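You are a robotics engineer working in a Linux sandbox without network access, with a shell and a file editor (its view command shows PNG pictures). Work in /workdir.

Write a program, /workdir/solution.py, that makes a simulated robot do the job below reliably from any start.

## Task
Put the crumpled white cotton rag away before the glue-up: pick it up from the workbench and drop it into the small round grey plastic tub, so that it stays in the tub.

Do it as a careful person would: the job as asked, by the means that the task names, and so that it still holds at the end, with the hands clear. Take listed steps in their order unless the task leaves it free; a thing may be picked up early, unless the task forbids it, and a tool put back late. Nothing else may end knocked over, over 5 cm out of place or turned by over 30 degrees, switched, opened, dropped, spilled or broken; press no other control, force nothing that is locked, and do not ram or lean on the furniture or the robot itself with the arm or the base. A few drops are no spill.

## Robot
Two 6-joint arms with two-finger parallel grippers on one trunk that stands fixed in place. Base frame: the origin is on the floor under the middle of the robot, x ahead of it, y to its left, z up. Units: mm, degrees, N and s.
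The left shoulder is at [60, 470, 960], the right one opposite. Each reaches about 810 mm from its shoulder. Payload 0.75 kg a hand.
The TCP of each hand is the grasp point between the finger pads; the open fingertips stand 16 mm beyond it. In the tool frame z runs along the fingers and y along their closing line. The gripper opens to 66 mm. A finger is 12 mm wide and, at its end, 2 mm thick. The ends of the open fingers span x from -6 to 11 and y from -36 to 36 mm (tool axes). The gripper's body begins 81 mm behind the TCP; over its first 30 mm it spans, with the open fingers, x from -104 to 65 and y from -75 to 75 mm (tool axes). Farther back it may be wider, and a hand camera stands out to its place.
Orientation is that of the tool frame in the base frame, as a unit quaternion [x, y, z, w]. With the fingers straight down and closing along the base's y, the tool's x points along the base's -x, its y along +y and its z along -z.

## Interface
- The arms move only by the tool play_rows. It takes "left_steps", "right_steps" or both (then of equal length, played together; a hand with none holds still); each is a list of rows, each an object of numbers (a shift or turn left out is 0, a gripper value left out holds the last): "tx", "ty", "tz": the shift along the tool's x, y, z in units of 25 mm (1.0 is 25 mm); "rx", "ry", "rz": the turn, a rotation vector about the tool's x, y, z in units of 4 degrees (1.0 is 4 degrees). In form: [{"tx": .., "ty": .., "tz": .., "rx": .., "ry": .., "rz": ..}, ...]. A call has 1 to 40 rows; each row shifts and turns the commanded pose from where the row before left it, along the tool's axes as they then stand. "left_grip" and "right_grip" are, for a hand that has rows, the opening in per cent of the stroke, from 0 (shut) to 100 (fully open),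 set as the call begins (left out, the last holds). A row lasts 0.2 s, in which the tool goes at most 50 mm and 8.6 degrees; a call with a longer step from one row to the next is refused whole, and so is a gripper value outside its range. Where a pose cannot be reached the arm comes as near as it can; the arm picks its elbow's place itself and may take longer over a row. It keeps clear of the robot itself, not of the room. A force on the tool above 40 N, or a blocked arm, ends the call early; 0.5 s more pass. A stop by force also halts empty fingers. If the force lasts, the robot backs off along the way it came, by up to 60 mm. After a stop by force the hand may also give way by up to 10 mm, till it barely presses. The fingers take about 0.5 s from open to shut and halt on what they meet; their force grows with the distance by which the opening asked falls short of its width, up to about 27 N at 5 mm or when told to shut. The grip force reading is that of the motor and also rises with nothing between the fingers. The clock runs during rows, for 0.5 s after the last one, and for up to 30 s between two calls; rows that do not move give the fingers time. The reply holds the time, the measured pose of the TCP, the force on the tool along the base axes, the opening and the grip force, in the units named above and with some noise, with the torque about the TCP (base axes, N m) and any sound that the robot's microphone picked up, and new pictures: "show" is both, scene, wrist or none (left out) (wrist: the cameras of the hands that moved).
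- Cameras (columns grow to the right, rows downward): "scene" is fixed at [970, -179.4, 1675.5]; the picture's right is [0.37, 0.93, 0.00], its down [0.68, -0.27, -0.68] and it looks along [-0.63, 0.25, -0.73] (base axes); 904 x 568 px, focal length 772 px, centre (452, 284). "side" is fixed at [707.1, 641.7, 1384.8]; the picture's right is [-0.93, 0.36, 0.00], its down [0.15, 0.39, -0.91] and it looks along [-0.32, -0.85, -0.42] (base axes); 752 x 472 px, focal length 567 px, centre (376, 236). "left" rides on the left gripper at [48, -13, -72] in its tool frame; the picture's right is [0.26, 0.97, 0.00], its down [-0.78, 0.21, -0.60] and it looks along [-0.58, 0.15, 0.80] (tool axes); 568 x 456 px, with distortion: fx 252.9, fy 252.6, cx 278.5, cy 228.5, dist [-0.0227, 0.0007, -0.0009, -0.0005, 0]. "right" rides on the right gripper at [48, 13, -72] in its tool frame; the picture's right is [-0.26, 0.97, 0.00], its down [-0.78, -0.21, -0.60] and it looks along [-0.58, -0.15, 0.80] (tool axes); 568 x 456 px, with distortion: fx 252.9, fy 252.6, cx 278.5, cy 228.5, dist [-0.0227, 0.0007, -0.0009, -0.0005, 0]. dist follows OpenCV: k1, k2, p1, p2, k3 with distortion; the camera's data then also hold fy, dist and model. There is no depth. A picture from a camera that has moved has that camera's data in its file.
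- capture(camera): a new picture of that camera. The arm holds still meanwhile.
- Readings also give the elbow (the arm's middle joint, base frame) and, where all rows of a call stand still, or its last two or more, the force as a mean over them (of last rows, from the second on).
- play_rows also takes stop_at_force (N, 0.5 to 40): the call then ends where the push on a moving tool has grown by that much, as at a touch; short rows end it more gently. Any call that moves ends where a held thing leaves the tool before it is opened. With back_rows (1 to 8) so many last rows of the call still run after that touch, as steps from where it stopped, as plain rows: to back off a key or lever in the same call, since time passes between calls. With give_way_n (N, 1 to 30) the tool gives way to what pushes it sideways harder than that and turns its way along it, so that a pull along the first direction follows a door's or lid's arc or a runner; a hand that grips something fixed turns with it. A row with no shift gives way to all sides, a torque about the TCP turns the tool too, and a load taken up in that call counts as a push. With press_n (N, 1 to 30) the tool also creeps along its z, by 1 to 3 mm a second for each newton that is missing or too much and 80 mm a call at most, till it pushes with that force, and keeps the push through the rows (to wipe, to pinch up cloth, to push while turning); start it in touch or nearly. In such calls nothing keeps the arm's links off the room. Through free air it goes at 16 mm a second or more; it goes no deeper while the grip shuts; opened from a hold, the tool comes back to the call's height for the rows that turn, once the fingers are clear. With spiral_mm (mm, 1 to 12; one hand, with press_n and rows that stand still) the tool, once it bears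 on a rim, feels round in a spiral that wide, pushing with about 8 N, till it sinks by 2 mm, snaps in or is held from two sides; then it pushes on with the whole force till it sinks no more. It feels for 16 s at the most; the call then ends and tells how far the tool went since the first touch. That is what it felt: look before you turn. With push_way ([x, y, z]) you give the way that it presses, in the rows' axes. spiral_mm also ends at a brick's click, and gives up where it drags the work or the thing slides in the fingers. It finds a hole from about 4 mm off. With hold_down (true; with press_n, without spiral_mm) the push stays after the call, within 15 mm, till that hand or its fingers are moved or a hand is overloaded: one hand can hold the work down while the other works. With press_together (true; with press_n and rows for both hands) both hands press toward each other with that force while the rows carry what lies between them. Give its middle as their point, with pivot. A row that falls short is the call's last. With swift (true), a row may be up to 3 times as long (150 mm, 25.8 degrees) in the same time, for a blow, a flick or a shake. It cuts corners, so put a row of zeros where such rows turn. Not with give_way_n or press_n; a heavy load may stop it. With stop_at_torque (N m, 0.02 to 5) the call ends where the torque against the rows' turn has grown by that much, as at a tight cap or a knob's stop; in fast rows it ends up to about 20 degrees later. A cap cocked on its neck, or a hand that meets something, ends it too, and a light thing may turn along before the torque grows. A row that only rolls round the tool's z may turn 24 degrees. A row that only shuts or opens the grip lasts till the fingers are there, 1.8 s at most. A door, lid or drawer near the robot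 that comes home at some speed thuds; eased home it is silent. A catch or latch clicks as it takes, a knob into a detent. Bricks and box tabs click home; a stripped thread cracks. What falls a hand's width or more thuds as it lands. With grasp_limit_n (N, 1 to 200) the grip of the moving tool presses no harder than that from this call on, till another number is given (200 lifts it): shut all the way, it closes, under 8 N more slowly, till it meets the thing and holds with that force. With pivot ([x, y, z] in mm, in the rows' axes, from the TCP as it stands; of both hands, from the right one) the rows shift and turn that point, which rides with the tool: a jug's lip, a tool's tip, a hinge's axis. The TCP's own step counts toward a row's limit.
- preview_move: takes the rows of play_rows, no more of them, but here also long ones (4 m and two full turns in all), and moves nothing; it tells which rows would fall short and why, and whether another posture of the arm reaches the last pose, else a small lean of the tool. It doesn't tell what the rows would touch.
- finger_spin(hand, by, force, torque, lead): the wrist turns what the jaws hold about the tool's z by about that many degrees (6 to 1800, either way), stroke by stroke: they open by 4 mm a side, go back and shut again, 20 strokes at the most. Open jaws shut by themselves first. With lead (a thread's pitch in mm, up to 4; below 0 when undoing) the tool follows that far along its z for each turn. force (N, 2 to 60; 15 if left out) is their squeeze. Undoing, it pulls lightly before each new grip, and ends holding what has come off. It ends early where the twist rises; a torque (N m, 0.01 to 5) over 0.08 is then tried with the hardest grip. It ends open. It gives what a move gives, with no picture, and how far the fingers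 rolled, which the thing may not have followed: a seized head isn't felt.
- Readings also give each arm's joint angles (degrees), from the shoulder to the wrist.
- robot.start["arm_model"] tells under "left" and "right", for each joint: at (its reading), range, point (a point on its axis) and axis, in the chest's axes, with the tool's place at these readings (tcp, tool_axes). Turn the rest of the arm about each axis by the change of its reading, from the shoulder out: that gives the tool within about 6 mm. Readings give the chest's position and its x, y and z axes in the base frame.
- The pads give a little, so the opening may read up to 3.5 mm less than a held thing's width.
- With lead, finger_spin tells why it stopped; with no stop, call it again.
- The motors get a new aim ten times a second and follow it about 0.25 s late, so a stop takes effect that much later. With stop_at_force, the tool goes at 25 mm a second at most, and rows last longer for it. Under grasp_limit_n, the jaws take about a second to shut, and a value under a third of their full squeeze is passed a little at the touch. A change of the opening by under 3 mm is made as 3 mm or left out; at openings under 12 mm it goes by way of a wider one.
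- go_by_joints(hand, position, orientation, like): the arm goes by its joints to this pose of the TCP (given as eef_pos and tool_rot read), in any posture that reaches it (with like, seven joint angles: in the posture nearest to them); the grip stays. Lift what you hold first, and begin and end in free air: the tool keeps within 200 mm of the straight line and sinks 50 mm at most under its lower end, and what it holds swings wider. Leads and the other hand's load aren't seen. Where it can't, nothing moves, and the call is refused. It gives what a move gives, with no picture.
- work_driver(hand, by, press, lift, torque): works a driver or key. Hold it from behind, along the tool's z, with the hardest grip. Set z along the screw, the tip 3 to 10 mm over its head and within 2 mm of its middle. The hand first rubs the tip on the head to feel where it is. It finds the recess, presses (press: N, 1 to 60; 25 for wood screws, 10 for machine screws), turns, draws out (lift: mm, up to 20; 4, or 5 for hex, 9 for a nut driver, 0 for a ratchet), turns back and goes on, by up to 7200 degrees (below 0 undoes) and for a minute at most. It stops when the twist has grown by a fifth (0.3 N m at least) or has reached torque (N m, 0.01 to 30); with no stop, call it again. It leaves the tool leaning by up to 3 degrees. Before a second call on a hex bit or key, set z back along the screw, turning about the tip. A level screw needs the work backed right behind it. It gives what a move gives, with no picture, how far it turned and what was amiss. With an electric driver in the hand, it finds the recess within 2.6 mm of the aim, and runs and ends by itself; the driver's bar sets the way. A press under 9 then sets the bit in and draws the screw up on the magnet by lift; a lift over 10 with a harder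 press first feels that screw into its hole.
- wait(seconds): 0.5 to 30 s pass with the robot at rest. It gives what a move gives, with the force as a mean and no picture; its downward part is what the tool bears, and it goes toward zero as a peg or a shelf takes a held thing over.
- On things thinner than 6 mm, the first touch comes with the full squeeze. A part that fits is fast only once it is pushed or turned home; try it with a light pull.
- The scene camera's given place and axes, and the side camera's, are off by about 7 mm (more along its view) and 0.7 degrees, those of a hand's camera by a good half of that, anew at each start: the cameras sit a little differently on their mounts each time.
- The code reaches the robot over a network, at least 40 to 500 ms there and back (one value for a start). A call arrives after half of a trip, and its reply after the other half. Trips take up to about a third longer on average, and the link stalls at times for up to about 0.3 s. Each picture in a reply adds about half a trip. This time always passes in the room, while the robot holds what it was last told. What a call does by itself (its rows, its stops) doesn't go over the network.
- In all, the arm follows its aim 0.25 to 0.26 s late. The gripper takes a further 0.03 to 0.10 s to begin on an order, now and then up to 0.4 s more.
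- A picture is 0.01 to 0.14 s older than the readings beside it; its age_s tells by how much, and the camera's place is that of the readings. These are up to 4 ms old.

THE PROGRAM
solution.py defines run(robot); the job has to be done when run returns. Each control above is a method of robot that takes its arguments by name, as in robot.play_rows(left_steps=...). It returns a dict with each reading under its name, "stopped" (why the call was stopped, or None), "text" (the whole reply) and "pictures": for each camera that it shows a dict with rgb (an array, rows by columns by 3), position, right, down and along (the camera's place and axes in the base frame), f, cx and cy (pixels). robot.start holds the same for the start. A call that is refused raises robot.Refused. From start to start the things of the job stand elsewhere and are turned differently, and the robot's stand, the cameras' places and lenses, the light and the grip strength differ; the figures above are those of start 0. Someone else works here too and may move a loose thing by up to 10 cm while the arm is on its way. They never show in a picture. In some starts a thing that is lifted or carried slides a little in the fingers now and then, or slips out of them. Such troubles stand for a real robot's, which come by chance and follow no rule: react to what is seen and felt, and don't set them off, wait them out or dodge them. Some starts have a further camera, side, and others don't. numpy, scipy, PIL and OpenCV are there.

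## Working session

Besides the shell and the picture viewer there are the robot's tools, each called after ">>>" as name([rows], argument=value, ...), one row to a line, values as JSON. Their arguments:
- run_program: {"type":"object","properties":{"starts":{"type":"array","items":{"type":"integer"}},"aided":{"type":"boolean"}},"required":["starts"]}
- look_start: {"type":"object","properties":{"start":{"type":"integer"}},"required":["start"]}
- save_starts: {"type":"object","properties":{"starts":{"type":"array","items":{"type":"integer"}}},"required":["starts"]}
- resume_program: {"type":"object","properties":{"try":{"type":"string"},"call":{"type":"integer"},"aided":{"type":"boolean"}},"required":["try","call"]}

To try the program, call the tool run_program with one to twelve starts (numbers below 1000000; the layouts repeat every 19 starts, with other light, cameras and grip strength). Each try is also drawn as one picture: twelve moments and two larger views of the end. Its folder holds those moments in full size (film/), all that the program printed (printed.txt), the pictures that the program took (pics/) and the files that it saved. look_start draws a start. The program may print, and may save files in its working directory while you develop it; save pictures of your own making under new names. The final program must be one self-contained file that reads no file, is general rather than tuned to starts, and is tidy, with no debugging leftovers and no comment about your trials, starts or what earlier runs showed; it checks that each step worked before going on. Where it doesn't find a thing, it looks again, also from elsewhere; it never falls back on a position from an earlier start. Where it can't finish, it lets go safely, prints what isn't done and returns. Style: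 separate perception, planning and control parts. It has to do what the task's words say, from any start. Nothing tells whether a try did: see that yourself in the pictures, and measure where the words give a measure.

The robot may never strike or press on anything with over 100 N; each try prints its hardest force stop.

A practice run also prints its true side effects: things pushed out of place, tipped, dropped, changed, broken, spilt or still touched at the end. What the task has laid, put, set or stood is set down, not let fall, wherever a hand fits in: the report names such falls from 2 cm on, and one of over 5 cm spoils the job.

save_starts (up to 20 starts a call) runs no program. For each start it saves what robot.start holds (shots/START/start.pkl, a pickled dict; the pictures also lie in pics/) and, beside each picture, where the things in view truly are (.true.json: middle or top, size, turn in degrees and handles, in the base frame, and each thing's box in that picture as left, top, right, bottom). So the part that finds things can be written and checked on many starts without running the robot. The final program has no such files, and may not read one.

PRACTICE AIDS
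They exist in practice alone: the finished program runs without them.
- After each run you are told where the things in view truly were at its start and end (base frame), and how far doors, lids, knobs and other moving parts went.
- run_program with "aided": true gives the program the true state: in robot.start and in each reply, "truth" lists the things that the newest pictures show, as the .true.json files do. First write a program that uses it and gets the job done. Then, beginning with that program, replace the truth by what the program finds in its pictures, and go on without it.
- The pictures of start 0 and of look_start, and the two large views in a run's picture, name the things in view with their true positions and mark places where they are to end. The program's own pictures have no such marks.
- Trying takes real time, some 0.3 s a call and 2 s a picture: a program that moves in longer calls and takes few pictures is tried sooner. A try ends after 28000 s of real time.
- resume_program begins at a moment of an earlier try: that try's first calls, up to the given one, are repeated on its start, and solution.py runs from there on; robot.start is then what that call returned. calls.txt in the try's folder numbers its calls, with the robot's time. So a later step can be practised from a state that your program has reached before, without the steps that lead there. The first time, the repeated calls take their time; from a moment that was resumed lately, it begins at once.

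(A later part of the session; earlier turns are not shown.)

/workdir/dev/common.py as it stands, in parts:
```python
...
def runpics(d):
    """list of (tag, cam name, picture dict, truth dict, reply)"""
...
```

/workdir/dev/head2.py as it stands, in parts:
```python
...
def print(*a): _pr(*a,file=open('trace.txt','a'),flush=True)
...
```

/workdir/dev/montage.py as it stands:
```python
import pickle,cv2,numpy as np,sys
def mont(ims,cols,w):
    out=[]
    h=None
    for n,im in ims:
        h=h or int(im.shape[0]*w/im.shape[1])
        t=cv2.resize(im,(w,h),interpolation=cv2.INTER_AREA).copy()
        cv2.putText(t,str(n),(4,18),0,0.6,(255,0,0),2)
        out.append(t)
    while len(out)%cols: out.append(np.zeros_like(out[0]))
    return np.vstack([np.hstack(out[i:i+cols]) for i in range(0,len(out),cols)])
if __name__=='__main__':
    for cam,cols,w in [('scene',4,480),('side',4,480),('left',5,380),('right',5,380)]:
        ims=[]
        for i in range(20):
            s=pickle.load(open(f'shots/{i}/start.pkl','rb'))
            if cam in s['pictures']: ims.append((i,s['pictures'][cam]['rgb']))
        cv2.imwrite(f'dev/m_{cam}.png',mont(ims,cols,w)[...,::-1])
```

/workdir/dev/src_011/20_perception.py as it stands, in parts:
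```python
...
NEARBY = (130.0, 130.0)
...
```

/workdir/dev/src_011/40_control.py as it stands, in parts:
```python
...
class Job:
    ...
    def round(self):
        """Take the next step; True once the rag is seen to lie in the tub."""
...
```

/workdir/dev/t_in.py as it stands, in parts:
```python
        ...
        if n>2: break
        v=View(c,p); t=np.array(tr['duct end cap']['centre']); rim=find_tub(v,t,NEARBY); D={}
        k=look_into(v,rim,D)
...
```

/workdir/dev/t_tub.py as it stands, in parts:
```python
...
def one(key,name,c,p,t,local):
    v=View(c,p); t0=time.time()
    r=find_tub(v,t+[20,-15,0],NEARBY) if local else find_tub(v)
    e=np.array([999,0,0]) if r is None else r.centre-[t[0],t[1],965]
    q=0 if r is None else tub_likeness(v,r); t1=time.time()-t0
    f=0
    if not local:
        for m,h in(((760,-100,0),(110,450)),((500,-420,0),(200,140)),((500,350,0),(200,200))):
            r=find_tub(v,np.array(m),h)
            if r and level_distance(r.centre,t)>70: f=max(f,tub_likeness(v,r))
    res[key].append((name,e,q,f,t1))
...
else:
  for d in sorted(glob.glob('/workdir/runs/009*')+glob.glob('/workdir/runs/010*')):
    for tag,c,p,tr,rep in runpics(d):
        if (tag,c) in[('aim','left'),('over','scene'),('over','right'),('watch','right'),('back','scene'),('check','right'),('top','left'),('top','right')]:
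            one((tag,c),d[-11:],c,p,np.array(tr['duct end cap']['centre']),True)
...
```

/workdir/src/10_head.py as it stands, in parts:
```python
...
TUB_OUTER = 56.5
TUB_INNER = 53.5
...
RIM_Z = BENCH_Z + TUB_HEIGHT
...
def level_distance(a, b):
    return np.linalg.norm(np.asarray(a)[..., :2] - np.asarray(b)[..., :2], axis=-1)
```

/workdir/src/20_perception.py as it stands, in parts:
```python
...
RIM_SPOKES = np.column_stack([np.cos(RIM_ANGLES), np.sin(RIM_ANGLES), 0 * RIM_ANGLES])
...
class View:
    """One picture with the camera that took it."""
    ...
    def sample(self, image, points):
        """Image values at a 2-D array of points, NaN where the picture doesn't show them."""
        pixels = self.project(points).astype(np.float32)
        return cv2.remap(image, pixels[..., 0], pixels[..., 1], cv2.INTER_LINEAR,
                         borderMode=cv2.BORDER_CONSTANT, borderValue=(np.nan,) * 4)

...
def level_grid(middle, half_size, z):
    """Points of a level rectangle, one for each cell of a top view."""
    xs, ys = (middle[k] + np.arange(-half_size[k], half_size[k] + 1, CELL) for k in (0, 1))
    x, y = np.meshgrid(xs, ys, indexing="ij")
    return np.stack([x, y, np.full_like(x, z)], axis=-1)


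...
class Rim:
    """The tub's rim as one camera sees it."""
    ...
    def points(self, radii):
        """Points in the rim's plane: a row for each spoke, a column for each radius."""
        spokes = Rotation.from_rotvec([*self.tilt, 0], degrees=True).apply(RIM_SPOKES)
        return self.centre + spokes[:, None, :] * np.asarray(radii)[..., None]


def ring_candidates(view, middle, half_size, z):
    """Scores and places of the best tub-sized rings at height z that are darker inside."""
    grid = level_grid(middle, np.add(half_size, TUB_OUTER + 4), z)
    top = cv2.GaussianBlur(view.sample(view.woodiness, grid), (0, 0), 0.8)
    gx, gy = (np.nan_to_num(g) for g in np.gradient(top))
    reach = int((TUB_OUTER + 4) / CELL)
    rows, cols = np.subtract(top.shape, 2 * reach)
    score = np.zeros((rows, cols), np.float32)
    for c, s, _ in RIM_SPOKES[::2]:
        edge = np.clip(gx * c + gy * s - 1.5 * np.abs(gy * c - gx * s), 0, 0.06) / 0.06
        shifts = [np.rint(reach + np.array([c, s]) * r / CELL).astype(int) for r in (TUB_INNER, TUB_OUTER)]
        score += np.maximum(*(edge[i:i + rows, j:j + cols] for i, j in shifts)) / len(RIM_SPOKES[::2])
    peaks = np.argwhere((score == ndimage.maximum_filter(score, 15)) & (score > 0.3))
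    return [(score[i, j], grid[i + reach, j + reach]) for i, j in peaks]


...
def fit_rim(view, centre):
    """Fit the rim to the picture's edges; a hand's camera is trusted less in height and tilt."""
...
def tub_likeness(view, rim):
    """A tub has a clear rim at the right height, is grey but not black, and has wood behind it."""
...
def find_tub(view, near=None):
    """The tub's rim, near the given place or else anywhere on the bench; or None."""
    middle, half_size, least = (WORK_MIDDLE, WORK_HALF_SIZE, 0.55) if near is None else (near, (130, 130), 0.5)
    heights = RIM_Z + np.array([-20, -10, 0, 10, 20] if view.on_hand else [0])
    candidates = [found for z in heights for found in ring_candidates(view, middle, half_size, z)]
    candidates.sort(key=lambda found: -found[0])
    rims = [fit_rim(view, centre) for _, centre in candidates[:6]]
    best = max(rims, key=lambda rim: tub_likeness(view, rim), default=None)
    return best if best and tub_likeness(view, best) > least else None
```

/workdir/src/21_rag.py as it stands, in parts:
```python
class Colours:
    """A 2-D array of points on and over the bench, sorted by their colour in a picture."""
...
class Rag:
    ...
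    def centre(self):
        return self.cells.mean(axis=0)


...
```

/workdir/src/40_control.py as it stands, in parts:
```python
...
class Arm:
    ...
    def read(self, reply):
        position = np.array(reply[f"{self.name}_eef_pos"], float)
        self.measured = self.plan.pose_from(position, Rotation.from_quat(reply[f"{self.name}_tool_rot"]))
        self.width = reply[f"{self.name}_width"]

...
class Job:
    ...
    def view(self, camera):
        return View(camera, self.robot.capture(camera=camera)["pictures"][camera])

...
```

>>> run_program(starts=[114,115,116,117,118,119], aided=true)

```text
start 114: the program ran to its end; ended at 107 s after 55 calls; force stops 0; side effects: none; picture: runs/012_start114/film.png
truly, at the start (base frame, mm): cotton rag middle [684.0, 117.0, 910.0], its own corners [[767.0, 98.0, 901.0], [660.0, 56.0, 901.0], [625.0, 63.0, 903.0], [651.0, 153.0, 901.0]], 44% lying open; duct end cap middle [464.0, -127.0, 933.0], turned 42.0 degrees; tape measure middle [600.0, -300.0, 933.0], turned -140.0 degrees
truly, at the end (base frame, mm): cotton rag middle [482.0, -118.0, 928.0], its own corners [[512.0, -114.0, 905.0], [480.0, -147.0, 905.0], [464.0, -137.0, 905.0], [443.0, -89.0, 911.0]], 19% lying open; duct end cap middle [466.0, -129.0, 933.0], turned 44.0 degrees; tape measure middle [600.0, -300.0, 933.0], turned -140.0 degrees
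The rag lies in the tub.

start 115: the program ran to its end; ended at 75 s after 38 calls; force stops 0; side effects: none; picture: runs/012_start115/film.png
truly, at the start (base frame, mm): cotton rag middle [734.0, 167.0, 910.0], its own corners [[817.0, 148.0, 901.0], [710.0, 105.0, 901.0], [675.0, 112.0, 903.0], [701.0, 203.0, 901.0]], 44% lying open; duct end cap middle [513.0, -15.0, 933.0], turned -80.0 degrees
truly, at the end (base frame, mm): cotton rag middle [526.0, 88.0, 919.0], its own corners [[570.0, 84.0, 913.0], [512.0, 70.0, 905.0], [473.0, 65.0, 905.0], [523.0, 129.0, 905.0]], 25% lying open; duct end cap middle [519.0, 82.0, 933.0], turned -83.0 degrees
The rag lies in the tub.

start 116: the program ran to its end; ended at 63 s after 31 calls; force stops 0; side effects: none; picture: runs/012_start116/film.png
truly, at the start (base frame, mm): cotton rag middle [684.0, 117.0, 910.0], its own corners [[767.0, 98.0, 901.0], [660.0, 55.0, 901.0], [625.0, 62.0, 903.0], [651.0, 153.0, 901.0]], 44% lying open; duct end cap middle [450.0, -104.0, 933.0], turned 178.0 degrees; tape measure middle [600.0, -300.0, 933.0], turned -140.0 degrees
truly, at the end (base frame, mm): cotton rag middle [449.0, -114.0, 920.0], its own corners [[481.0, -118.0, 905.0], [416.0, -132.0, 905.0], [403.0, -127.0, 916.0], [458.0, -70.0, 905.0]], 26% lying open; duct end cap middle [450.0, -104.0, 933.0], turned 178.0 degrees; tape measure middle [600.0, -300.0, 933.0], turned -140.0 degrees
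The rag lies in the tub.

start 117: the program ran to its end; ended at 63 s after 31 calls; force stops 0; side effects: none; picture: runs/012_start117/film.png
truly, at the start (base frame, mm): cotton rag middle [684.0, 117.0, 910.0], its own corners [[767.0, 98.0, 901.0], [660.0, 56.0, 901.0], [625.0, 63.0, 903.0], [651.0, 153.0, 901.0]], 44% lying open; duct end cap middle [515.0, -73.0, 933.0], turned 174.0 degrees; tape measure middle [600.0, -300.0, 933.0], turned -140.0 degrees
truly, at the end (base frame, mm): cotton rag middle [518.0, -86.0, 922.0], its own corners [[518.0, -121.0, 906.0], [518.0, -122.0, 912.0], [502.0, -119.0, 905.0], [496.0, -44.0, 907.0]], 26% lying open; duct end cap middle [515.0, -73.0, 933.0], turned 174.0 degrees; tape measure middle [600.0, -300.0, 933.0], turned -140.0 degrees
The rag lies in the tub.

start 118: the program ran to its end; ended at 77 s after 31 calls; force stops 0; side effects: none; picture: runs/012_start118/film.png
truly, at the start (base frame, mm): cotton rag middle [684.0, 117.0, 910.0], its own corners [[767.0, 98.0, 901.0], [660.0, 56.0, 901.0], [625.0, 63.0, 903.0], [651.0, 153.0, 901.0]], 44% lying open; duct end cap middle [425.0, -146.0, 933.0], turned 175.0 degrees; tape measure middle [600.0, -300.0, 933.0], turned -140.0 degrees
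truly, at the end (base frame, mm): cotton rag middle [423.0, -154.0, 921.0], its own corners [[446.0, -175.0, 905.0], [382.0, -168.0, 905.0], [380.0, -160.0, 907.0], [451.0, -125.0, 905.0]], 26% lying open; duct end cap middle [425.0, -146.0, 933.0], turned 175.0 degrees; tape measure middle [600.0, -300.0, 933.0], turned -140.0 degrees
The rag lies in the tub.

start 119: the program ran to its end; ended at 63 s after 31 calls; force stops 0; side effects: none; picture: runs/012_start119/film.png
truly, at the start (base frame, mm): cotton rag middle [734.0, 167.0, 910.0], its own corners [[817.0, 148.0, 901.0], [710.0, 105.0, 901.0], [675.0, 112.0, 903.0], [701.0, 203.0, 901.0]], 44% lying open; duct end cap middle [503.0, -101.0, 933.0], turned -118.0 degrees
truly, at the end (base frame, mm): cotton rag middle [512.0, -96.0, 926.0], its own corners [[507.0, -149.0, 905.0], [500.0, -105.0, 905.0], [456.0, -96.0, 905.0], [502.0, -51.0, 938.0]], 25% lying open; duct end cap middle [503.0, -101.0, 933.0], turned -118.0 degrees
The rag lies in the tub.
```

```bash
cd /workdir; cut -c1-230 runs/012_start114/trace.txt | tail -n +14; echo; cut -c1-200 runs/012_start115/trace.txt; cd dev; python3 - <<'E'
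s=open('t_in.py').read().replace("find_tub(v,t,NEARBY)","find_tub(v,t)")
open('t_in.py','w').write(s)
E
python3 t_in.py '012*'
```

```text
       find_tub side -> [ 468. -124.  965.] tilt [ 0.1 -0.2] seen 0.84
   cap right pick_from_bench/aim/learn_correction TRUE rag [684.0, 117.0, 910.0] top 939.0 tub [464.0, -127.0] corners [(377, 901), (268, 901), (249, 903), (337, 901)]
       find_tub right -> [ 472. -130.  955.] tilt [1.2 2. ] seen 0.81
l 6 pick_from_bench/close_look_at_rag/rise t 11.7 cmd [ 430.  -68. 1150.] err [  3.  -5. -25.] ang [56, 0, 0] st 573 F [ 1. -1. -7.] w 66.0  
l 18 pick_from_bench/close_look_at_rag t 15.8 cmd [ 624.  160. 1005.] err [-1. -1.  7.] ang [40, 0, 0] st 551 F [ 2. -3.  6.] w 66.0  
   cap scene pick_from_bench/close_look_at_rag/follow_tub TRUE rag [684.0, 117.0, 910.0] top 939.0 tub [464.0, -127.0] corners [(377, 901), (268, 901), (249, 903), (337, 901)]
       find_tub scene -> [ 471. -127.  966.] tilt [-0.2  0.1] seen 0.99
   cap left pick_from_bench/close_look_at_rag TRUE rag [684.0, 117.0, 910.0] top 939.0 tub [464.0, -127.0] corners [(377, 901), (268, 901), (249, 903), (337, 901)]
       find_tub left -> None
       find_rags left -> ['[663. 137. 915.] area 7772 score 1.00']
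l 4 pick_from_bench/pinch t 17.8 cmd [ 665.  136. 1005.] err [-1.  1. -1.] ang [47, 0, 0] st 574 F [-24.  14.  -4.] w 66.0  
l 10 pick_from_bench/pinch t 20.4 cmd [668. 135. 907.] err [-0.  0.  8.] ang [40, 0, 0] st 574 F [-21.  13.   3.] w 66.0  
l 2 pick_from_bench/pinch/grip t 22.5 cmd [668. 135. 907.] err [ 1. -1.  8.] ang [40, 0, 0] st 574 F [-8.  5.  5.] w 3.6  
l 9 pick_from_bench/pinch t 24.9 cmd [ 665.  136. 1005.] err [  0.  -0. -33.] ang [47, 0, 0] st 574 F [  1.  -0. -10.] w 3.6  
l 8 put_in_tub/rise t 27.2 cmd [ 664.  137. 1150.] err [  6.  -3. -30.] ang [63, 0, 0] st 584 F [10. -5. -4.] w 3.6  
l 13 put_in_tub t 30.4 cmd [ 445.  -83. 1150.] err [  4.  -5. -25.] ang [60, 0, 0] st 578 F [ 11. -13.  -1.] w 3.6  
   cap scene put_in_tub/follow_tub TRUE rag [458.0, -112.0, 1111.0] top 1151.0 tub [464.0, -127.0] corners [(32, 1045), (23, 1076), (40, 1066), (57, 1119)]
       find_tub scene -> [ 471. -127.  966.] tilt [-0.2  0.1] seen 0.99
l 6 put_in_tub t 32.4 cmd [ 445.  -83. 1069.] err [ 0. -2. -7.] ang [55, 0, 0] st 557 F [ 10. -14.   4.] w 3.6  
l 26 put_in_tub t 38.2 cmd [ 471. -120.  989.] err [-3.  0.  1.] ang [55, 0, 0] st 573 F [-17.  23.  -5.] w 3.6  
l 2 put_in_tub/let_go/grip t 39.8 cmd [ 471. -120.  989.] err [-3.  0.  1.] ang [55, 0, 0] st 573 F [ 2. -3. -1.] w 41.7  
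l 12 put_in_tub/let_go/rise t 42.7 cmd [ 455.  -96. 1150.] err [  3.  -6. -31.] ang [63, 0, 0] st 584 F [ 2. -2. -7.] w 41.7  
l 2 put_in_tub/let_go/grip t 44.3 cmd [ 455.  -96. 1150.] err [  3.  -6. -30.] ang [63, 0, 0] st 584 F [-2.  2. -1.] w 65.6  
   cap scene inspect/follow_tub TRUE rag [468.0, -128.0, 921.0] top 950.0 tub [464.0, -127.0] corners [(44, 905), (48, 906), (48, 905), (43, 920)]
       find_tub scene -> [ 472. -128.  966.] tilt [-0.2  0.1] seen 0.86
l 9 inspect/close_look_at_tub/stand_by t 47.1 cmd [ 334.   77. 1130.] err [  2.  -4. -13.] ang [11, 0, 0] st 573 F [  9. -12.   4.] w 65.6  
r 25 inspect/close_look_at_tub t 52.9 cmd [ 432. -141. 1130.] err [ 0. -2.  3.] ang [15, 0, 165] st 575 F [-15. -14. -14.] w 66.0  
   cap right inspect/close_look_at_tub TRUE rag [468.0, -128.0, 921.0] top 950.0 tub [464.0, -127.0] corners [(44, 905), (48, 906), (48, 905), (43, 920)]
       find_tub right -> [ 445. -131.  944.] tilt [-0.2 -0.7] seen 0.80
r 3 inspect/close_look_at_tub t 54.5 cmd [ 414. -158. 1130.] err [  3.   2. -11.] ang [14, 0, 165] st 558 F [16. 15. 12.] w 66.0  
   cap right inspect/close_look_at_tub TRUE rag [468.0, -128.0, 921.0] top 950.0 tub [464.0, -127.0] corners [(44, 905), (48, 906), (48, 905), (43, 920)]
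       find_tub right -> [ 447. -126.  939.] tilt [ 0.2 -0. ] seen 0.82
       look_into right -> Contents(filled=np.True_, overhang=array([-0.08715574, -0.9961947 ,  0.        ]))
r 30 pick_from_rim/aim/close_look_at_tub t 62.2 cmd [ 393. -174. 1045.] err [-0. -1.  6.] ang [42, 0, 0] st 389 F [2. 2. 5.] w 66.0  
   cap right pick_from_rim/aim/close_look_at_tub TRUE rag [468.0, -128.0, 921.0] top 950.0 tub [464.0, -127.0] corners [(44, 905), (48, 906), (48, 905), (43, 920)]
       find_tub right -> [ 475. -128.  961.] tilt [1.7 2. ] seen 0.82
r 6 pick_from_rim/aim/close_look_at_tub/rise t 64.4 cmd [ 393. -174. 1150.] err [  1.   0. -11.] ang [42, 0, 0] st 460 F [-1.  1. -8.] w 66.0  
r 7 pick_from_rim/aim/close_look_at_tub t 66.4 cmd [ 420. -174. 1045.] err [-1. -1.  8.] ang [42, 0, 0] st 406 F [0. 2. 6.] w 66.0  
   cap right pick_from_rim/aim/close_look_at_tub TRUE rag [468.0, -128.0, 921.0] top 950.0 tub [464.0, -127.0] corners [(44, 905), (48, 906), (48, 905), (43, 920)]
       find_tub right -> [ 476. -128.  962.] tilt [2.  1.8] seen 0.89
   cap scene pick_from_rim/aim/learn_correction TRUE rag [468.0, -128.0, 921.0] top 950.0 tub [464.0, -127.0] corners [(44, 905), (48, 906), (48, 905), (43, 920)]
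       find_tub scene -> [ 471. -128.  966.] tilt [-0.2  0.1] seen 0.86
   cap side pick_from_rim/aim/learn_correction TRUE rag [468.0, -128.0, 921.0] top 950.0 tub [464.0, -127.0] corners [(44, 905), (48, 906), (48, 905), (43, 920)]
       find_tub side -> [ 468. -124.  965.] tilt [ 0.1 -0.2] seen 0.75
   cap left pick_from_rim/aim/learn_correction TRUE rag [468.0, -128.0, 921.0] top 950.0 tub [464.0, -127.0] corners [(44, 905), (48, 906), (48, 905), (43, 920)]
       find_tub left -> [ 450. -111.  952.] tilt [1.8 3.2] seen 0.89
r 6 pick_from_rim/pinch/rise t 69.9 cmd [ 420. -174. 1150.] err [  1.  -1. -12.] ang [42, 0, 0] st 474 F [-1. -2. -8.] w 36.0  
r 20 pick_from_rim/pinch t 74.5 cmd [ 475. -139. 1150.] err [-2. -2.  2.] ang [27, 0, 135] st 574 F [-18. -13. -15.] w 36.0  
r 10 pick_from_rim/pinch t 77.2 cmd [ 475. -139. 1005.] err [-0. -0.  0.] ang [3, 0, 135] st 575 F [-20. -16.  -9.] w 36.0  
r 9 pick_from_rim/pinch t 79.6 cmd [ 475. -139.  925.] err [-0.  1.  8.] ang [1, 0, 135] st 552 F [4. 3. 7.] w 35.9  
r 2 pick_from_rim/pinch/grip t 85.4 cmd [ 475. -139.  925.] err [-1. -0.  2.] ang [1, 0, 135] st 552 F [-5. -3.  2.] w 5.4  
r 7 pick_from_rim/pinch t 87.3 cmd [ 475. -139. 1005.] err [ -0.   0. -21.] ang [3, 0, 135] st 575 F [-0. -1. -8.] w 3.4  
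r 10 pick_from_rim t 89.9 cmd [ 476. -128.  970.] err [-1.  2.  3.] ang [1, 0, 135] st 575 F [-14. -11.  -4.] w 3.4  
r 2 pick_from_rim/let_go/grip t 92.0 cmd [ 476. -128.  970.] err [-0.  2.  1.] ang [1, 0, 135] st 575 F [12. 11.  6.] w 42.3  
r 13 pick_from_rim/let_go/rise t 95.2 cmd [ 476. -128. 1150.] err [  4.   1. -20.] ang [29, 0, 135] st 573 F [ 1.  0. -5.] w 42.3  
r 2 pick_from_rim/let_go/grip t 96.3 cmd [ 476. -128. 1150.] err [  4.   1. -17.] ang [29, 0, 135] st 573 F [12. 10.  5.] w 66.0  
   cap scene inspect/follow_tub TRUE rag [482.0, -118.0, 928.0] top 963.0 tub [466.0, -129.0] corners [(48, 905), (23, 905), (8, 905), (46, 911)]
       find_tub scene -> [ 473. -130.  966.] tilt [-0.1  0. ] seen 0.86
r 7 inspect/close_look_at_tub t 98.5 cmd [ 441. -156. 1130.] err [ 1. -1.  0.] ang [15, 0, 165] st 572 F [-0.  0.  1.] w 66.0  
   cap right inspect/close_look_at_tub TRUE rag [482.0, -118.0, 928.0] top 963.0 tub [466.0, -129.0] corners [(48, 905), (23, 905), (8, 905), (46, 911)]
       find_tub right -> [ 452. -131.  958.] tilt [0.7 0. ] seen 0.92
r 3 inspect/close_look_at_tub t 100.2 cmd [ 421. -158. 1130.] err [  4.   2. -13.] ang [14, 0, 165] st 562 F [19. 15. 12.] w 66.0  
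   cap right inspect/close_look_at_tub TRUE rag [482.0, -118.0, 928.0] top 963.0 tub [466.0, -129.0] corners [(48, 905), (23, 905), (8, 905), (46, 911)]
       find_tub right -> [ 452. -132.  958.] tilt [ 0. -0.] seen 0.92
       look_into right -> Contents(filled=np.True_, overhang=None)
l 10 withdraw t 103.1 cmd [ 263.  124. 1152.] err [ 4. -5. -8.] ang [-1, 0, -60] st 562 F [ 11. -18.  12.] w 65.6  
r 18 withdraw t 107.2 cmd [ 259. -130. 1152.] err [ 3.  3. -7.] ang [-1, 0, 60] st 557 F [10. 17. 11.] w 66.0  

start TRUE rag [734.0, 167.0, 910.0] top 939.0 tub [513.0, -15.0] corners [(345, 901), (231, 901), (206, 903), (288, 901)]
   cap scene search_tub/views_from_everywhere TRUE rag [734.0, 167.0, 910.0] top 939.0 tub [513.0, -15.0] corners [(345, 901), (231, 901), (206, 903), (288, 901)]
       find_tub scene -> [521. -12. 965.] tilt [0.  0.1] seen 0.99
   cap scene search_rag/views_from_everywhere TRUE rag [734.0, 167.0, 910.0] top 939.0 tub [513.0, -15.0] corners [(345, 901), (231, 901), (206, 903), (288, 901)]
       find_tub scene -> [521. -12. 965.] tilt [0.  0.1] seen 0.99
       find_rags scene -> ['[721. 172. 915.] area 7168 score 1.00', '[ 732. -512.  915.] area 10568 score 0.42']
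r 10 pick_from_bench/aim/close_look_at_tub/stand_by t 4.0 cmd [ 358. -174. 1130.] err [ 2.  3. -9.] ang [0, 0, 0] st 560 F [18. 18. 14.] w 66.0  
l 20 pick_from_bench/aim/close_look_at_tub t 8.7 cmd [ 471.   40. 1045.] err [  0.  -1. -14.] ang [42, 0, 0] st 516 F [ 14. -16.   4.] w 66.0  
   cap left pick_from_bench/aim/close_look_at_tub TRUE rag [734.0, 167.0, 910.0] top 939.0 tub [516.0, 34.0] corners [(322, 901), (207, 901), (177, 903), (251, 901)]
       find_tub left -> [516.  25. 970.] tilt [-0.5 -1.2] seen 0.98
l 6 pick_from_bench/aim/close_look_at_tub/rise t 11.1 cmd [ 471.   40. 1150.] err [-3.  2.  0.] ang [42, 0, 0] st 572 F [-15.  16. -13.] w 66.0  
l 7 pick_from_bench/aim/close_look_at_tub t 13.2 cmd [ 465.   75. 1045.] err [ 0. -0. -9.] ang [42, 0, 0] st 490 F [ 10. -11.   5.] w 66.0  
   cap left pick_from_bench/aim/close_look_at_tub TRUE rag [734.0, 167.0, 910.0] top 939.0 tub [519.0, 82.0] corners [(305, 901), (192, 901), (159, 903), (219, 901)]
       find_tub left -> [526.  75. 966.] tilt [-1.3 -4.6] seen 1.00
l 6 pick_from_bench/aim/close_look_at_tub/rise t 15.7 cmd [ 465.   75. 1150.] err [-1.  1. -7.] ang [42, 0, 0] st 548 F [-10.  10.  -9.] w 66.0  
l 7 pick_from_bench/aim/close_look_at_tub t 17.8 cmd [ 471.  122. 1045.] err [ 0.  1. -4.] ang [42, 0, 0] st 467 F [ 8. -6.  4.] w 66.0  
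   cap left pick_from_bench/aim/close_look_at_tub TRUE rag [734.0, 167.0, 910.0] top 939.0 tub [519.0, 82.0] corners [(305, 901), (192, 901), (159, 903), (219, 901)]
       find_tub left -> [520.  78. 970.] tilt [-0.6 -1.7] seen 0.96
   cap scene pick_from_bench/aim/learn_correction TRUE rag [734.0, 167.0, 910.0] top 939.0 tub [519.0, 82.0] corners [(305, 901), (192, 901), (159, 903), (219, 901)]
       find_tub scene -> [526.  83. 965.] tilt [0.  0.1] seen 0.96
   cap side pick_from_bench/aim/learn_correction TRUE rag [734.0, 167.0, 910.0] top 939.0 tub [519.0, 82.0] corners [(305, 901), (192, 901), (159, 903), (219, 901)]
       find_tub side -> [535.  88. 965.] tilt [ 0.1 -0.1] seen 0.63
   cap right pick_from_bench/aim/learn_correction TRUE rag [734.0, 167.0, 910.0] top 939.0 tub [519.0, 82.0] corners [(305, 901), (192, 901), (159, 903), (219, 901)]
       find_tub right -> [504.  74. 964.] tilt [0.6 3. ] seen 0.89
r 4 pick_from_bench/stand_by t 21.2 cmd [ 372.  -98. 1130.] err [-2. -5.  3.] ang [13, 0, 0] st 572 F [-15. -18. -14.] w 66.0  
l 6 pick_from_bench/close_look_at_rag/rise t 23.1 cmd [ 471.  122. 1150.] err [ -1.   0. -11.] ang [42, 0, 0] st 528 F [ -6.   5. -10.] w 66.0  
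l 14 pick_from_bench/close_look_at_rag t 26.8 cmd [ 652.  203. 1005.] err [-1.  2.  4.] ang [40, 0, 0] st 558 F [ 0. -0.  3.] w 66.0  
   cap scene pick_from_bench/close_look_at_rag/follow_tub TRUE rag [734.0, 167.0, 910.0] top 939.0 tub [519.0, 82.0] corners [(305, 901), (192, 901), (159, 903), (219, 901)]
       find_tub scene -> [525.  84. 965.] tilt [-0.  0.] seen 0.69
   cap left pick_from_bench/close_look_at_rag TRUE rag [734.0, 167.0, 910.0] top 939.0 tub [519.0, 82.0] corners [(305, 901), (192, 901), (159, 903), (219, 901)]
       find_tub left -> None
       find_rags left -> ['[739. 167. 915.] area 12728 score 1.00']
l 5 pick_from_bench/pinch t 29.4 cmd [ 709.  180. 1005.] err [-4.  2. -5.] ang [55, 0, 0] st 570 F [-23.  10.  -3.] w 66.0  
l 11 pick_from_bench/pinch t 32.3 cmd [744. 164. 907.] err [ 1.  1. 19.] ang [55, 0, 0] st 588 F [-24.  10.  10.] w 66.0  
l 1 pick_from_bench/pinch t 33.2 cmd [744. 164. 917.] err [1. 1. 9.] ang [55, 0, 0] st 590 F [-15.   7.   4.] w 66.0  
l 2 pick_from_bench/pinch/grip t 39.1 cmd [744. 164. 917.] err [0. 2. 9.] ang [55, 0, 0] st 590 F [ 6. -2.  8.] w 7.2  
l 9 pick_from_bench/pinch t 41.5 cmd [ 709.  180. 1005.] err [  1.  -1. -28.] ang [55, 0, 0] st 570 F [ 27. -12.  -1.] w 4.3  
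l 8 put_in_tub/rise t 43.8 cmd [ 691.  188. 1150.] err [  6.  -1. -32.] ang [63, 0, 0] st 584 F [-2.  0. -9.] w 4.3  
   cap right put_in_tub/learn_correction TRUE rag [711.0, 188.0, 1087.0] top 1125.0 tub [519.0, 82.0] corners [(297, 1063), (213, 1051), (190, 1039), (206, 1097)]
       find_tub right -> [508.  75. 957.] tilt [0.2 2.2] seen 0.86
l 9 put_in_tub t 46.8 cmd [ 494.  101. 1150.] err [  7.  -1. -16.] ang [36, 0, 0] st 573 F [ 15. -12.   6.] w 4.3  
   cap scene put_in_tub/follow_tub TRUE rag [502.0, 108.0, 1102.0] top 1141.0 tub [519.0, 82.0] corners [(57, 1053), (33, 1062), (63, 1062), (70, 1131)]
       find_tub scene -> [526.  84. 965.] tilt [0.  0.1] seen 0.82
l 7 put_in_tub t 49.4 cmd [ 494.  101. 1060.] err [  2.   2. -12.] ang [32, 0, 0] st 536 F [ 15. -12.   7.] w 4.3  
l 26 put_in_tub t 55.3 cmd [528.  72. 980.] err [-3.  2. -1.] ang [32, 0, 0] st 543 F [-18.  15.  -5.] w 4.3  
l 2 put_in_tub/let_go/grip t 56.5 cmd [528.  72. 980.] err [-3.  2. -1.] ang [32, 0, 0] st 543 F [-18.  14.  -5.] w 42.2  
l 12 put_in_tub/let_go/rise t 59.6 cmd [ 528.   72. 1150.] err [  3.  -2. -24.] ang [46, 0, 0] st 574 F [-3.  1. -9.] w 42.2  
l 2 put_in_tub/let_go/grip t 60.9 cmd [ 528.   72. 1150.] err [  3.  -1. -21.] ang [46, 0, 0] st 574 F [-4.  2. -9.] w 66.0  
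   cap scene inspect/follow_tub TRUE rag [526.0, 88.0, 919.0] top 951.0 tub [519.0, 82.0] corners [(51, 913), (14, 905), (49, 905), (47, 905)]
       find_tub scene -> [526.  84. 965.] tilt [0.  0.1] seen 0.96
l 25 inspect/close_look_at_tub t 67.0 cmd [ 464.  126. 1130.] err [ 2.  1. -5.] ang [24, 0, -165] st 571 F [11. -9.  8.] w 66.0  
   cap left inspect/close_look_at_tub TRUE rag [526.0, 88.0, 919.0] top 951.0 tub [519.0, 82.0] corners [(51, 913), (14, 905), (49, 905), (47, 905)]
       find_tub left -> [526.  68. 968.] tilt [ 2.3 -1. ] seen 0.99
       look_into left -> Contents(filled=np.True_, overhang=None)
l 19 withdraw t 72.1 cmd [ 257.  134. 1152.] err [ 4. -2. -8.] ang [-1, 0, -59] st 554 F [ 11. -17.  10.] w 66.0  
r 11 withdraw t 74.9 cmd [ 275.  -92. 1152.] err [ 1. -3.  3.] ang [-1, 0, 60] st 587 F [-12. -23. -20.] w 66.0  
12_start114 right filled False folds 0.46 run 0.0 [ 0. -0.] 948.0 0.88
12_start114 right filled True folds 0.49 run 1.0 [ 0. -0.] 939.0 0.81
12_start115 left filled False folds 0.41 run 0.0 [ 2. -1.] 968.0 0.99
12_start116 right filled False folds 0.46 run 0.0 [-1.  4.] 963.0 0.99
12_start117 right filled False folds 0.38 run 0.0 [1. 3.] 948.0 1.0
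12_start118 right filled False folds 0.45 run 0.0 [-0.  0.] 954.0 0.97
12_start119 right filled False folds 0.48 run 0.0 [-1. -0.] 956.0 0.95
```

View /workdir/dev/a.png

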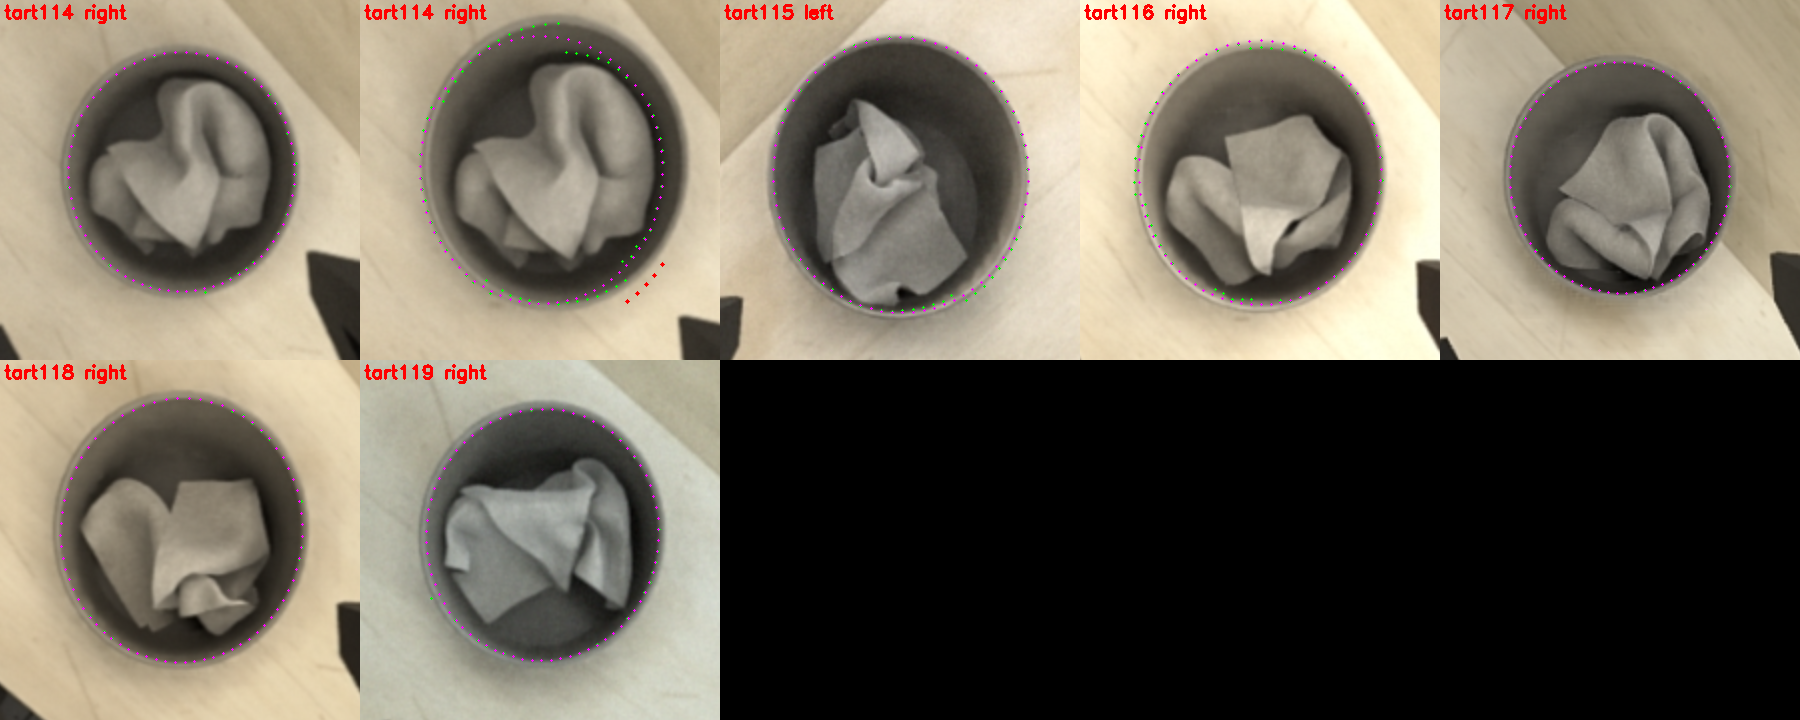

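```bash
cd /workdir/dev; cat > t_dbg.py <<'E'
from common import *
exec(''.join(open(f).read() for f in sorted(glob.glob('/workdir/src/[12]*.py'))))
ps=[x for x in runpics('/workdir/runs/012_start114') if x[0].startswith('inspect/close')]
for tag,c,p,tr,rep in ps[:2]:
    v=View(c,p); t=np.array(tr['duct end cap']['centre'])
    cs=[f for z in RIM_Z+np.array([-20,-10,0,10,20]) for f in ring_candidates(v,t,(130,130),z)]
    cs.sort(key=lambda f:-f[0])
    for s,c0 in cs[:10]:
        r=fit_rim(v,c0); col=Colours(v, r.points(np.r_[15, 30, 45, np.arange(TUB_OUTER + 5, TUB_OUTER + 90, 6)]))
        print(round(float(s),2),c0,r.centre.round(),r.tilt.round(1),r.seen.mean().round(2),round(tub_likeness(v,r),2),np.mean(col.tone[:,3]>-0.12).round(2))
    print()
tag,c,p,tr,rep=ps[1]; v=View(c,p); r=find_tub(v,t)
import matplotlib; matplotlib.use('Agg')
E
sed -i '$d' t_dbg.py; cat >> t_dbg.py <<'E'
P=Rim(np.array([453,-131,958.]),np.zeros(2)).points(np.arange(30,80,0.25))
a=v.sample(v.woodiness,P); b=v.sample(v.warmth+.28*v.log_grey,P); g=v.sample(v.log_grey,P)
n=lambda x:cv2.resize(np.uint8(255*(x-np.nanmin(x))/(np.nanmax(x)-np.nanmin(x))),(600,576),interpolation=0)
cv2.imwrite('a.png',np.hstack([n(a),n(b),n(g)]))
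E
python3 t_dbg.py
```

```text
1.0 [ 445.5 -133.5  945. ] [ 445. -131.  944.] [-0.3 -0.9] 0.8 0.68 0.64
1.0 [ 445.5 -131.5  945. ] [ 445. -130.  944.] [-0.3 -0.6] 0.8 0.68 0.61
1.0 [ 445.5 -127.5  945. ] [ 446. -126.  940.] [-0.1  0.2] 0.8 0.65 0.58
1.0 [ 447.5 -135.5  945. ] [ 445. -133.  941.] [ 0.6 -0.5] 0.79 0.65 0.57
1.0 [ 447.5 -133.5  945. ] [ 451. -131.  948.] [ 0.3 -0.1] 0.88 0.85 1.0
1.0 [ 447.5 -131.5  945. ] [ 451. -131.  948.] [ 0.3 -0.1] 0.88 0.85 1.0
1.0 [ 447.5 -129.5  945. ] [ 451. -131.  948.] [ 0.3 -0.1] 0.88 0.85 1.0
1.0 [ 447.5 -127.5  945. ] [ 446. -126.  940.] [-0.1  0.2] 0.82 0.67 0.57
1.0 [ 447.5 -125.5  945. ] [ 446. -126.  940.] [-0.1  0.2] 0.8 0.65 0.57
1.0 [ 449.5 -137.5  945. ] [ 450. -137.  932.] [0.3 0.2] 0.84 0.62 0.49

1.0 [ 445.5 -135.5  945. ] [ 446. -128.  939.] [ 0.  -0.1] 0.8 0.64 0.54
1.0 [ 445.5 -133.5  945. ] [ 446. -128.  939.] [ 0.1 -0.1] 0.81 0.65 0.56
1.0 [ 445.5 -131.5  945. ] [ 446. -128.  939.] [0.1 0. ] 0.81 0.65 0.54
1.0 [ 445.5 -129.5  945. ] [ 446. -127.  939.] [ 0.1 -0. ] 0.81 0.65 0.54
1.0 [ 447.5 -137.5  945. ] [ 447. -136.  934.] [ 0.  -0.1] 0.69 0.51 0.47
1.0 [ 447.5 -135.5  945. ] [ 446. -131.  939.] [0.  0.2] 0.77 0.61 0.54
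1.0 [ 447.5 -133.5  945. ] [ 452. -131.  949.] [-0.3  0.3] 0.92 0.89 1.0
1.0 [ 447.5 -131.5  945. ] [ 452. -131.  949.] [-0.3  0.3] 0.92 0.89 1.0
1.0 [ 447.5 -129.5  945. ] [ 446. -127.  939.] [ 0.1 -0. ] 0.81 0.65 0.54
1.0 [ 447.5 -127.5  945. ] [ 447. -127.  939.] [0.2 0. ] 0.81 0.65 0.54
/workdir/dev/t_dbg.py:15: RuntimeWarning: invalid value encountered in cast
  n=lambda x:cv2.resize(np.uint8(255*(x-np.nanmin(x))/(np.nanmax(x)-np.nanmin(x))),(600,576),interpolation=0)
```

View /workdir/dev/a.png

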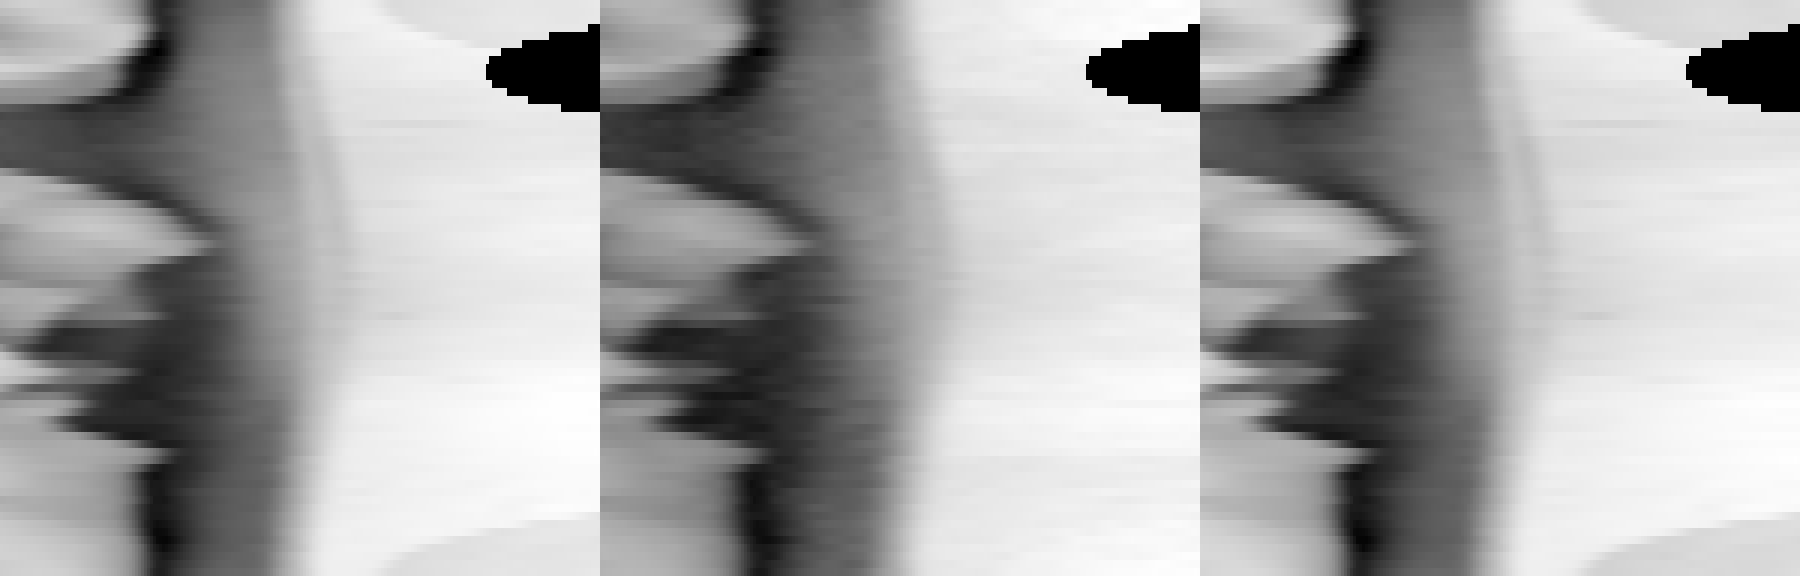

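```bash
cd /workdir; python3 - <<'E'
p='src/20_perception.py'; s=open(p).read()
s=s.replace('''def ring_candidates(view, middle, half_size, z):
    """Scores and places of the best tub-sized rings at height z that are darker inside."""''','''def ring_candidates(view, middle, half_size, z):
    """Middles of tub-sized rings at height z that are darker inside; the best first."""''')
s=s.replace("edge = np.clip(gx * c + gy * s - 1.5 * np.abs(gy * c - gx * s), 0, 0.06) / 0.06","edge = np.tanh(np.maximum(gx * c + gy * s - 1.5 * np.abs(gy * c - gx * s), 0) / 0.05)")
s=s.replace("""    return [(score[i, j], grid[i + reach, j + reach]) for i, j in peaks]""","""    return [grid[i + reach, j + reach] for i, j in sorted(peaks, key=lambda peak: -score[tuple(peak)])]""")
a=s.index("    heights = RIM_Z"); b=s.index("    best = max(rims")
s=s[:a]+'''    heights, count = ((-20, -10, 0, 10, 20), 2) if view.on_hand else ((0,), 6)
    rims = [fit_rim(view, centre) for height in heights
            for centre in ring_candidates(view, middle, half_size, RIM_Z + height)[:count]]
'''+s[b:]
open(p,'w').write(s)
E
cat > src/22_contents.py <<'E'


@dataclass
class Contents:
    """Whether cloth lies within the rim, and the way from the tub's middle to cloth across it."""
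    filled: bool
    overhang: np.ndarray | None


def look_into(view, rim, debug=None):
    """Judge a picture taken from above the tub: cloth shows its folds, and hides the rim's edge."""
    inside = level_grid(rim.centre, (TUB_INNER, TUB_INNER), rim.centre[2])
    slope = np.hypot(*np.gradient(cv2.GaussianBlur(view.sample(view.log_grey, inside), (0, 0), 0.7)))
    folds = np.mean(slope[level_distance(inside, rim.centre) < TUB_INNER - 9] > 0.08)

    across = view.sample(view.log_grey, rim.points(np.arange(TUB_INNER - 3, TUB_OUTER + 3.1, 0.5)))
    edge = np.abs(across[:, 4:] - across[:, :-4]).max(axis=1)
    colours = Colours(view, rim.points(np.arange(TUB_OUTER + 7, TUB_OUTER + 80, 2.0)))
    cloth = colours.pale & (colours.whiteness > 0.4)
    covered = (cloth[:, :3].mean(axis=1) > 0.6) & (edge < 0.25)
    run = ndimage.uniform_filter1d(covered.astype(float), 5, mode="wrap")
    overhang = None
    if run.max() > 0.7:
        overhang = RIM_SPOKES[ndimage.gaussian_filter1d(run, 3, mode="wrap").argmax()]
    if debug is not None:
        debug.update(locals())
    return Contents(folds > 0.27, overhang)
E
cd dev; python3 - <<'E'
s=open('t_tub.py').read()
s=s.replace("TQ=-1\n","").replace("r=find_tub(v,t+[20,-15,0],NEARBY) if local else find_tub(v)","r=find_tub(v,t+[20,-15,0]) if local else find_tub(v)").replace("for m,h in(((760,-100,0),(110,450)),((500,-420,0),(200,140)),((500,350,0),(200,200))):","for m in ():")
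s=s.replace("  for d in sorted(glob.glob('/workdir/runs/009*')+glob.glob('/workdir/runs/010*')):","  for d in sorted(glob.glob('/workdir/runs/009*')+glob.glob('/workdir/runs/010*')+glob.glob('/workdir/runs/012*')):")
s=s.replace("        if (tag,c) in[","        tag={'pick_from_bench/aim/close_look_at_tub':'aim','put_in_tub/follow_tub':'over','inspect/close_look_at_tub':'top'}.get(tag,tag)\n        if (tag,c) in[")
open('t_tub.py','w').write(s)
E
python3 t_tub.py starts & python3 t_tub.py; wait; python3 t_in.py '012*' '011*' '010*'
```

```text
('watch', 'right') 8 wrong [] sd [ 8.2 11.8  6.9] max [12. 20. 19.] q [0.88 0.89 0.93] false [0 0 0] t 0.47
('over', 'scene') 14 wrong [('/009_start1', [-36.0, 24.0, 0.0], 0.53)] sd [7.3 7.9 0.4] max [13. 15.  1.] q [0.57 0.6  0.78] false [0 0 0] t 0.14
('over', 'right') 8 wrong [] sd [ 7.1 12.2  5.7] max [12. 20. 12.] q [0.69 0.69 0.77] false [0 0 0] t 0.45
('check', 'right') 16 wrong [] sd [6.1 8.  7.3] max [11. 13. 20.] q [0.67 0.72 0.92] false [0 0 0] t 0.51
('aim', 'left') 16 wrong [] sd [3.7 6.8 5.4] max [ 7. 16. 11.] q [0.86 0.86 0.93] false [0 0 0] t 0.51
('top', 'left') 9 wrong [] sd [3.8 4.3 5.4] max [ 7. 14. 11.] q [0.7  0.72 0.86] false [0 0 0] t 0.30
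('back', 'scene') 8 wrong [] sd [ 7.8 10.6  0.3] max [16. 23.  1.] q [0.66 0.68 0.74] false [0 0 0] t 0.09
('top', 'right') 16 wrong [] sd [7.8 4.1 4.4] max [15. 10.  8.] q [0.68 0.72 0.92] false [0 0 0] t 0.42
('start', 'scene') 100 wrong [(1, [-35.0, 24.0, 0.0], 0.56)] sd [9.1 8.7 0.3] max [23. 31.  1.] q [0.57 0.65 0.94] false [0 0 0] t 0.32
('start', 'side') 100 wrong [(8, [999, 0, 0], 0.0), (14, [999, 0, 0], 0.0), (16, [999, 0, 0], 0.0), (18, [999, 0, 0], 0.0), (20, [999, 0, 0], 0.0), (21, [999, 0, 0], 0.0), (27, [999, 0, 0], 0.0), (28, [999, 0, 0], 0.0), (40, [999, 0, 0], 0.0), (42, [999, 0, 0], 0.0), (49, [999, 0, 0], 0.0), (52, [999, 0, 0], 0.0), (58, [999, 0, 0], 0.0), (60, [999, 0, 0], 0.0), (62, [999, 0, 0], 0.0), (64, [999, 0, 0], 0.0), (73, [999, 0, 0], 0.0), (78, [999, 0, 0], 0.0), (84, [999, 0, 0], 0.0), (85, [999, 0, 0], 0.0), (88, [999, 0, 0], 0.0), (89, [999, 0, 0], 0.0), (91, [999, 0, 0], 0.0), (94, [999, 0, 0], 0.0), (96, [999, 0, 0], 0.0)] sd [5.8 8.2 0.5] max [18. 25.  1.] q [0.56 0.59 0.8 ] false [0 0 0] t 0.33
010_start18 left empty True folds 0.23 run 1.0 [4. 0.] 961.0 0.79
010_start18 right empty True folds 0.15 run 1.0 [0. 2.] 970.0 0.82
/010_start2 left empty True folds 0.17 run 1.0 [0. 0.] 961.0 0.74
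/010_start2 right empty True folds 0.17 run 1.0 [-1. -4.] 971.0 0.74
010_start21 left empty True folds 0.18 run 1.0 [6. 7.] 955.0 0.79
010_start21 right empty True folds 0.22 run 1.0 [-1.  1.] 963.0 0.78
010_start25 left empty True folds 0.17 run 0.8 [ 3. -1.] 962.0 0.87
010_start25 right empty False folds 0.05 run 0.6 [1. 1.] 960.0 0.98
/010_start3 left filled False folds 0.54 run 0.2 [-4. -1.] 967.0 0.98
/010_start3 right filled False folds 0.46 run 0.0 [-2.  6.] 962.0 0.98
010_start31 left filled False folds 0.35 run 0.0 [-1.  1.] 972.0 0.91
010_start31 right filled False folds 0.35 run 0.0 [-4.  1.] 968.0 0.92
010_start60 left filled True folds 0.58 run 1.0 [-2. -1.] 957.0 0.85
010_start60 right filled True folds 0.37 run 1.0 [0. 3.] 959.0 0.83
010_start71 left filled False folds 0.36 run 0.6 [-0. -1.] 968.0 0.87
010_start71 right filled True folds 0.43 run 1.0 [1. 0.] 963.0 0.9
/011_start0 right filled False folds 0.54 run 0.0 [-1. -1.] 967.0 0.96
011_start18 left filled True folds 0.45 run 1.0 [-1. -0.] 964.0 0.78
011_start18 left filled False folds 0.45 run 0.6 [-1. -0.] 964.0 0.81
011_start31 right filled False folds 0.55 run 0.0 [-3.  5.] 966.0 0.99
011_start31 right filled False folds 0.55 run 0.6 [ 0. -1.] 971.0 0.8
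/011_start6 right filled False folds 0.47 run 0.0 [ 3. -3.] 953.0 0.99
12_start114 right filled False folds 0.51 run 0.0 [-0. -0.] 958.0 0.89
12_start114 right filled False folds 0.53 run 0.0 [-1. -0.] 958.0 0.92
12_start115 left filled False folds 0.41 run 0.0 [ 2. -1.] 968.0 0.99
12_start116 right filled False folds 0.43 run 0.0 [-2. -1.] 957.0 0.97
12_start117 right filled False folds 0.37 run 0.0 [1. 4.] 957.0 0.99
12_start118 right filled False folds 0.47 run 0.0 [-1.  1.] 963.0 0.96
12_start119 right filled False folds 0.49 run 0.0 [1. 3.] 963.0 0.97
```

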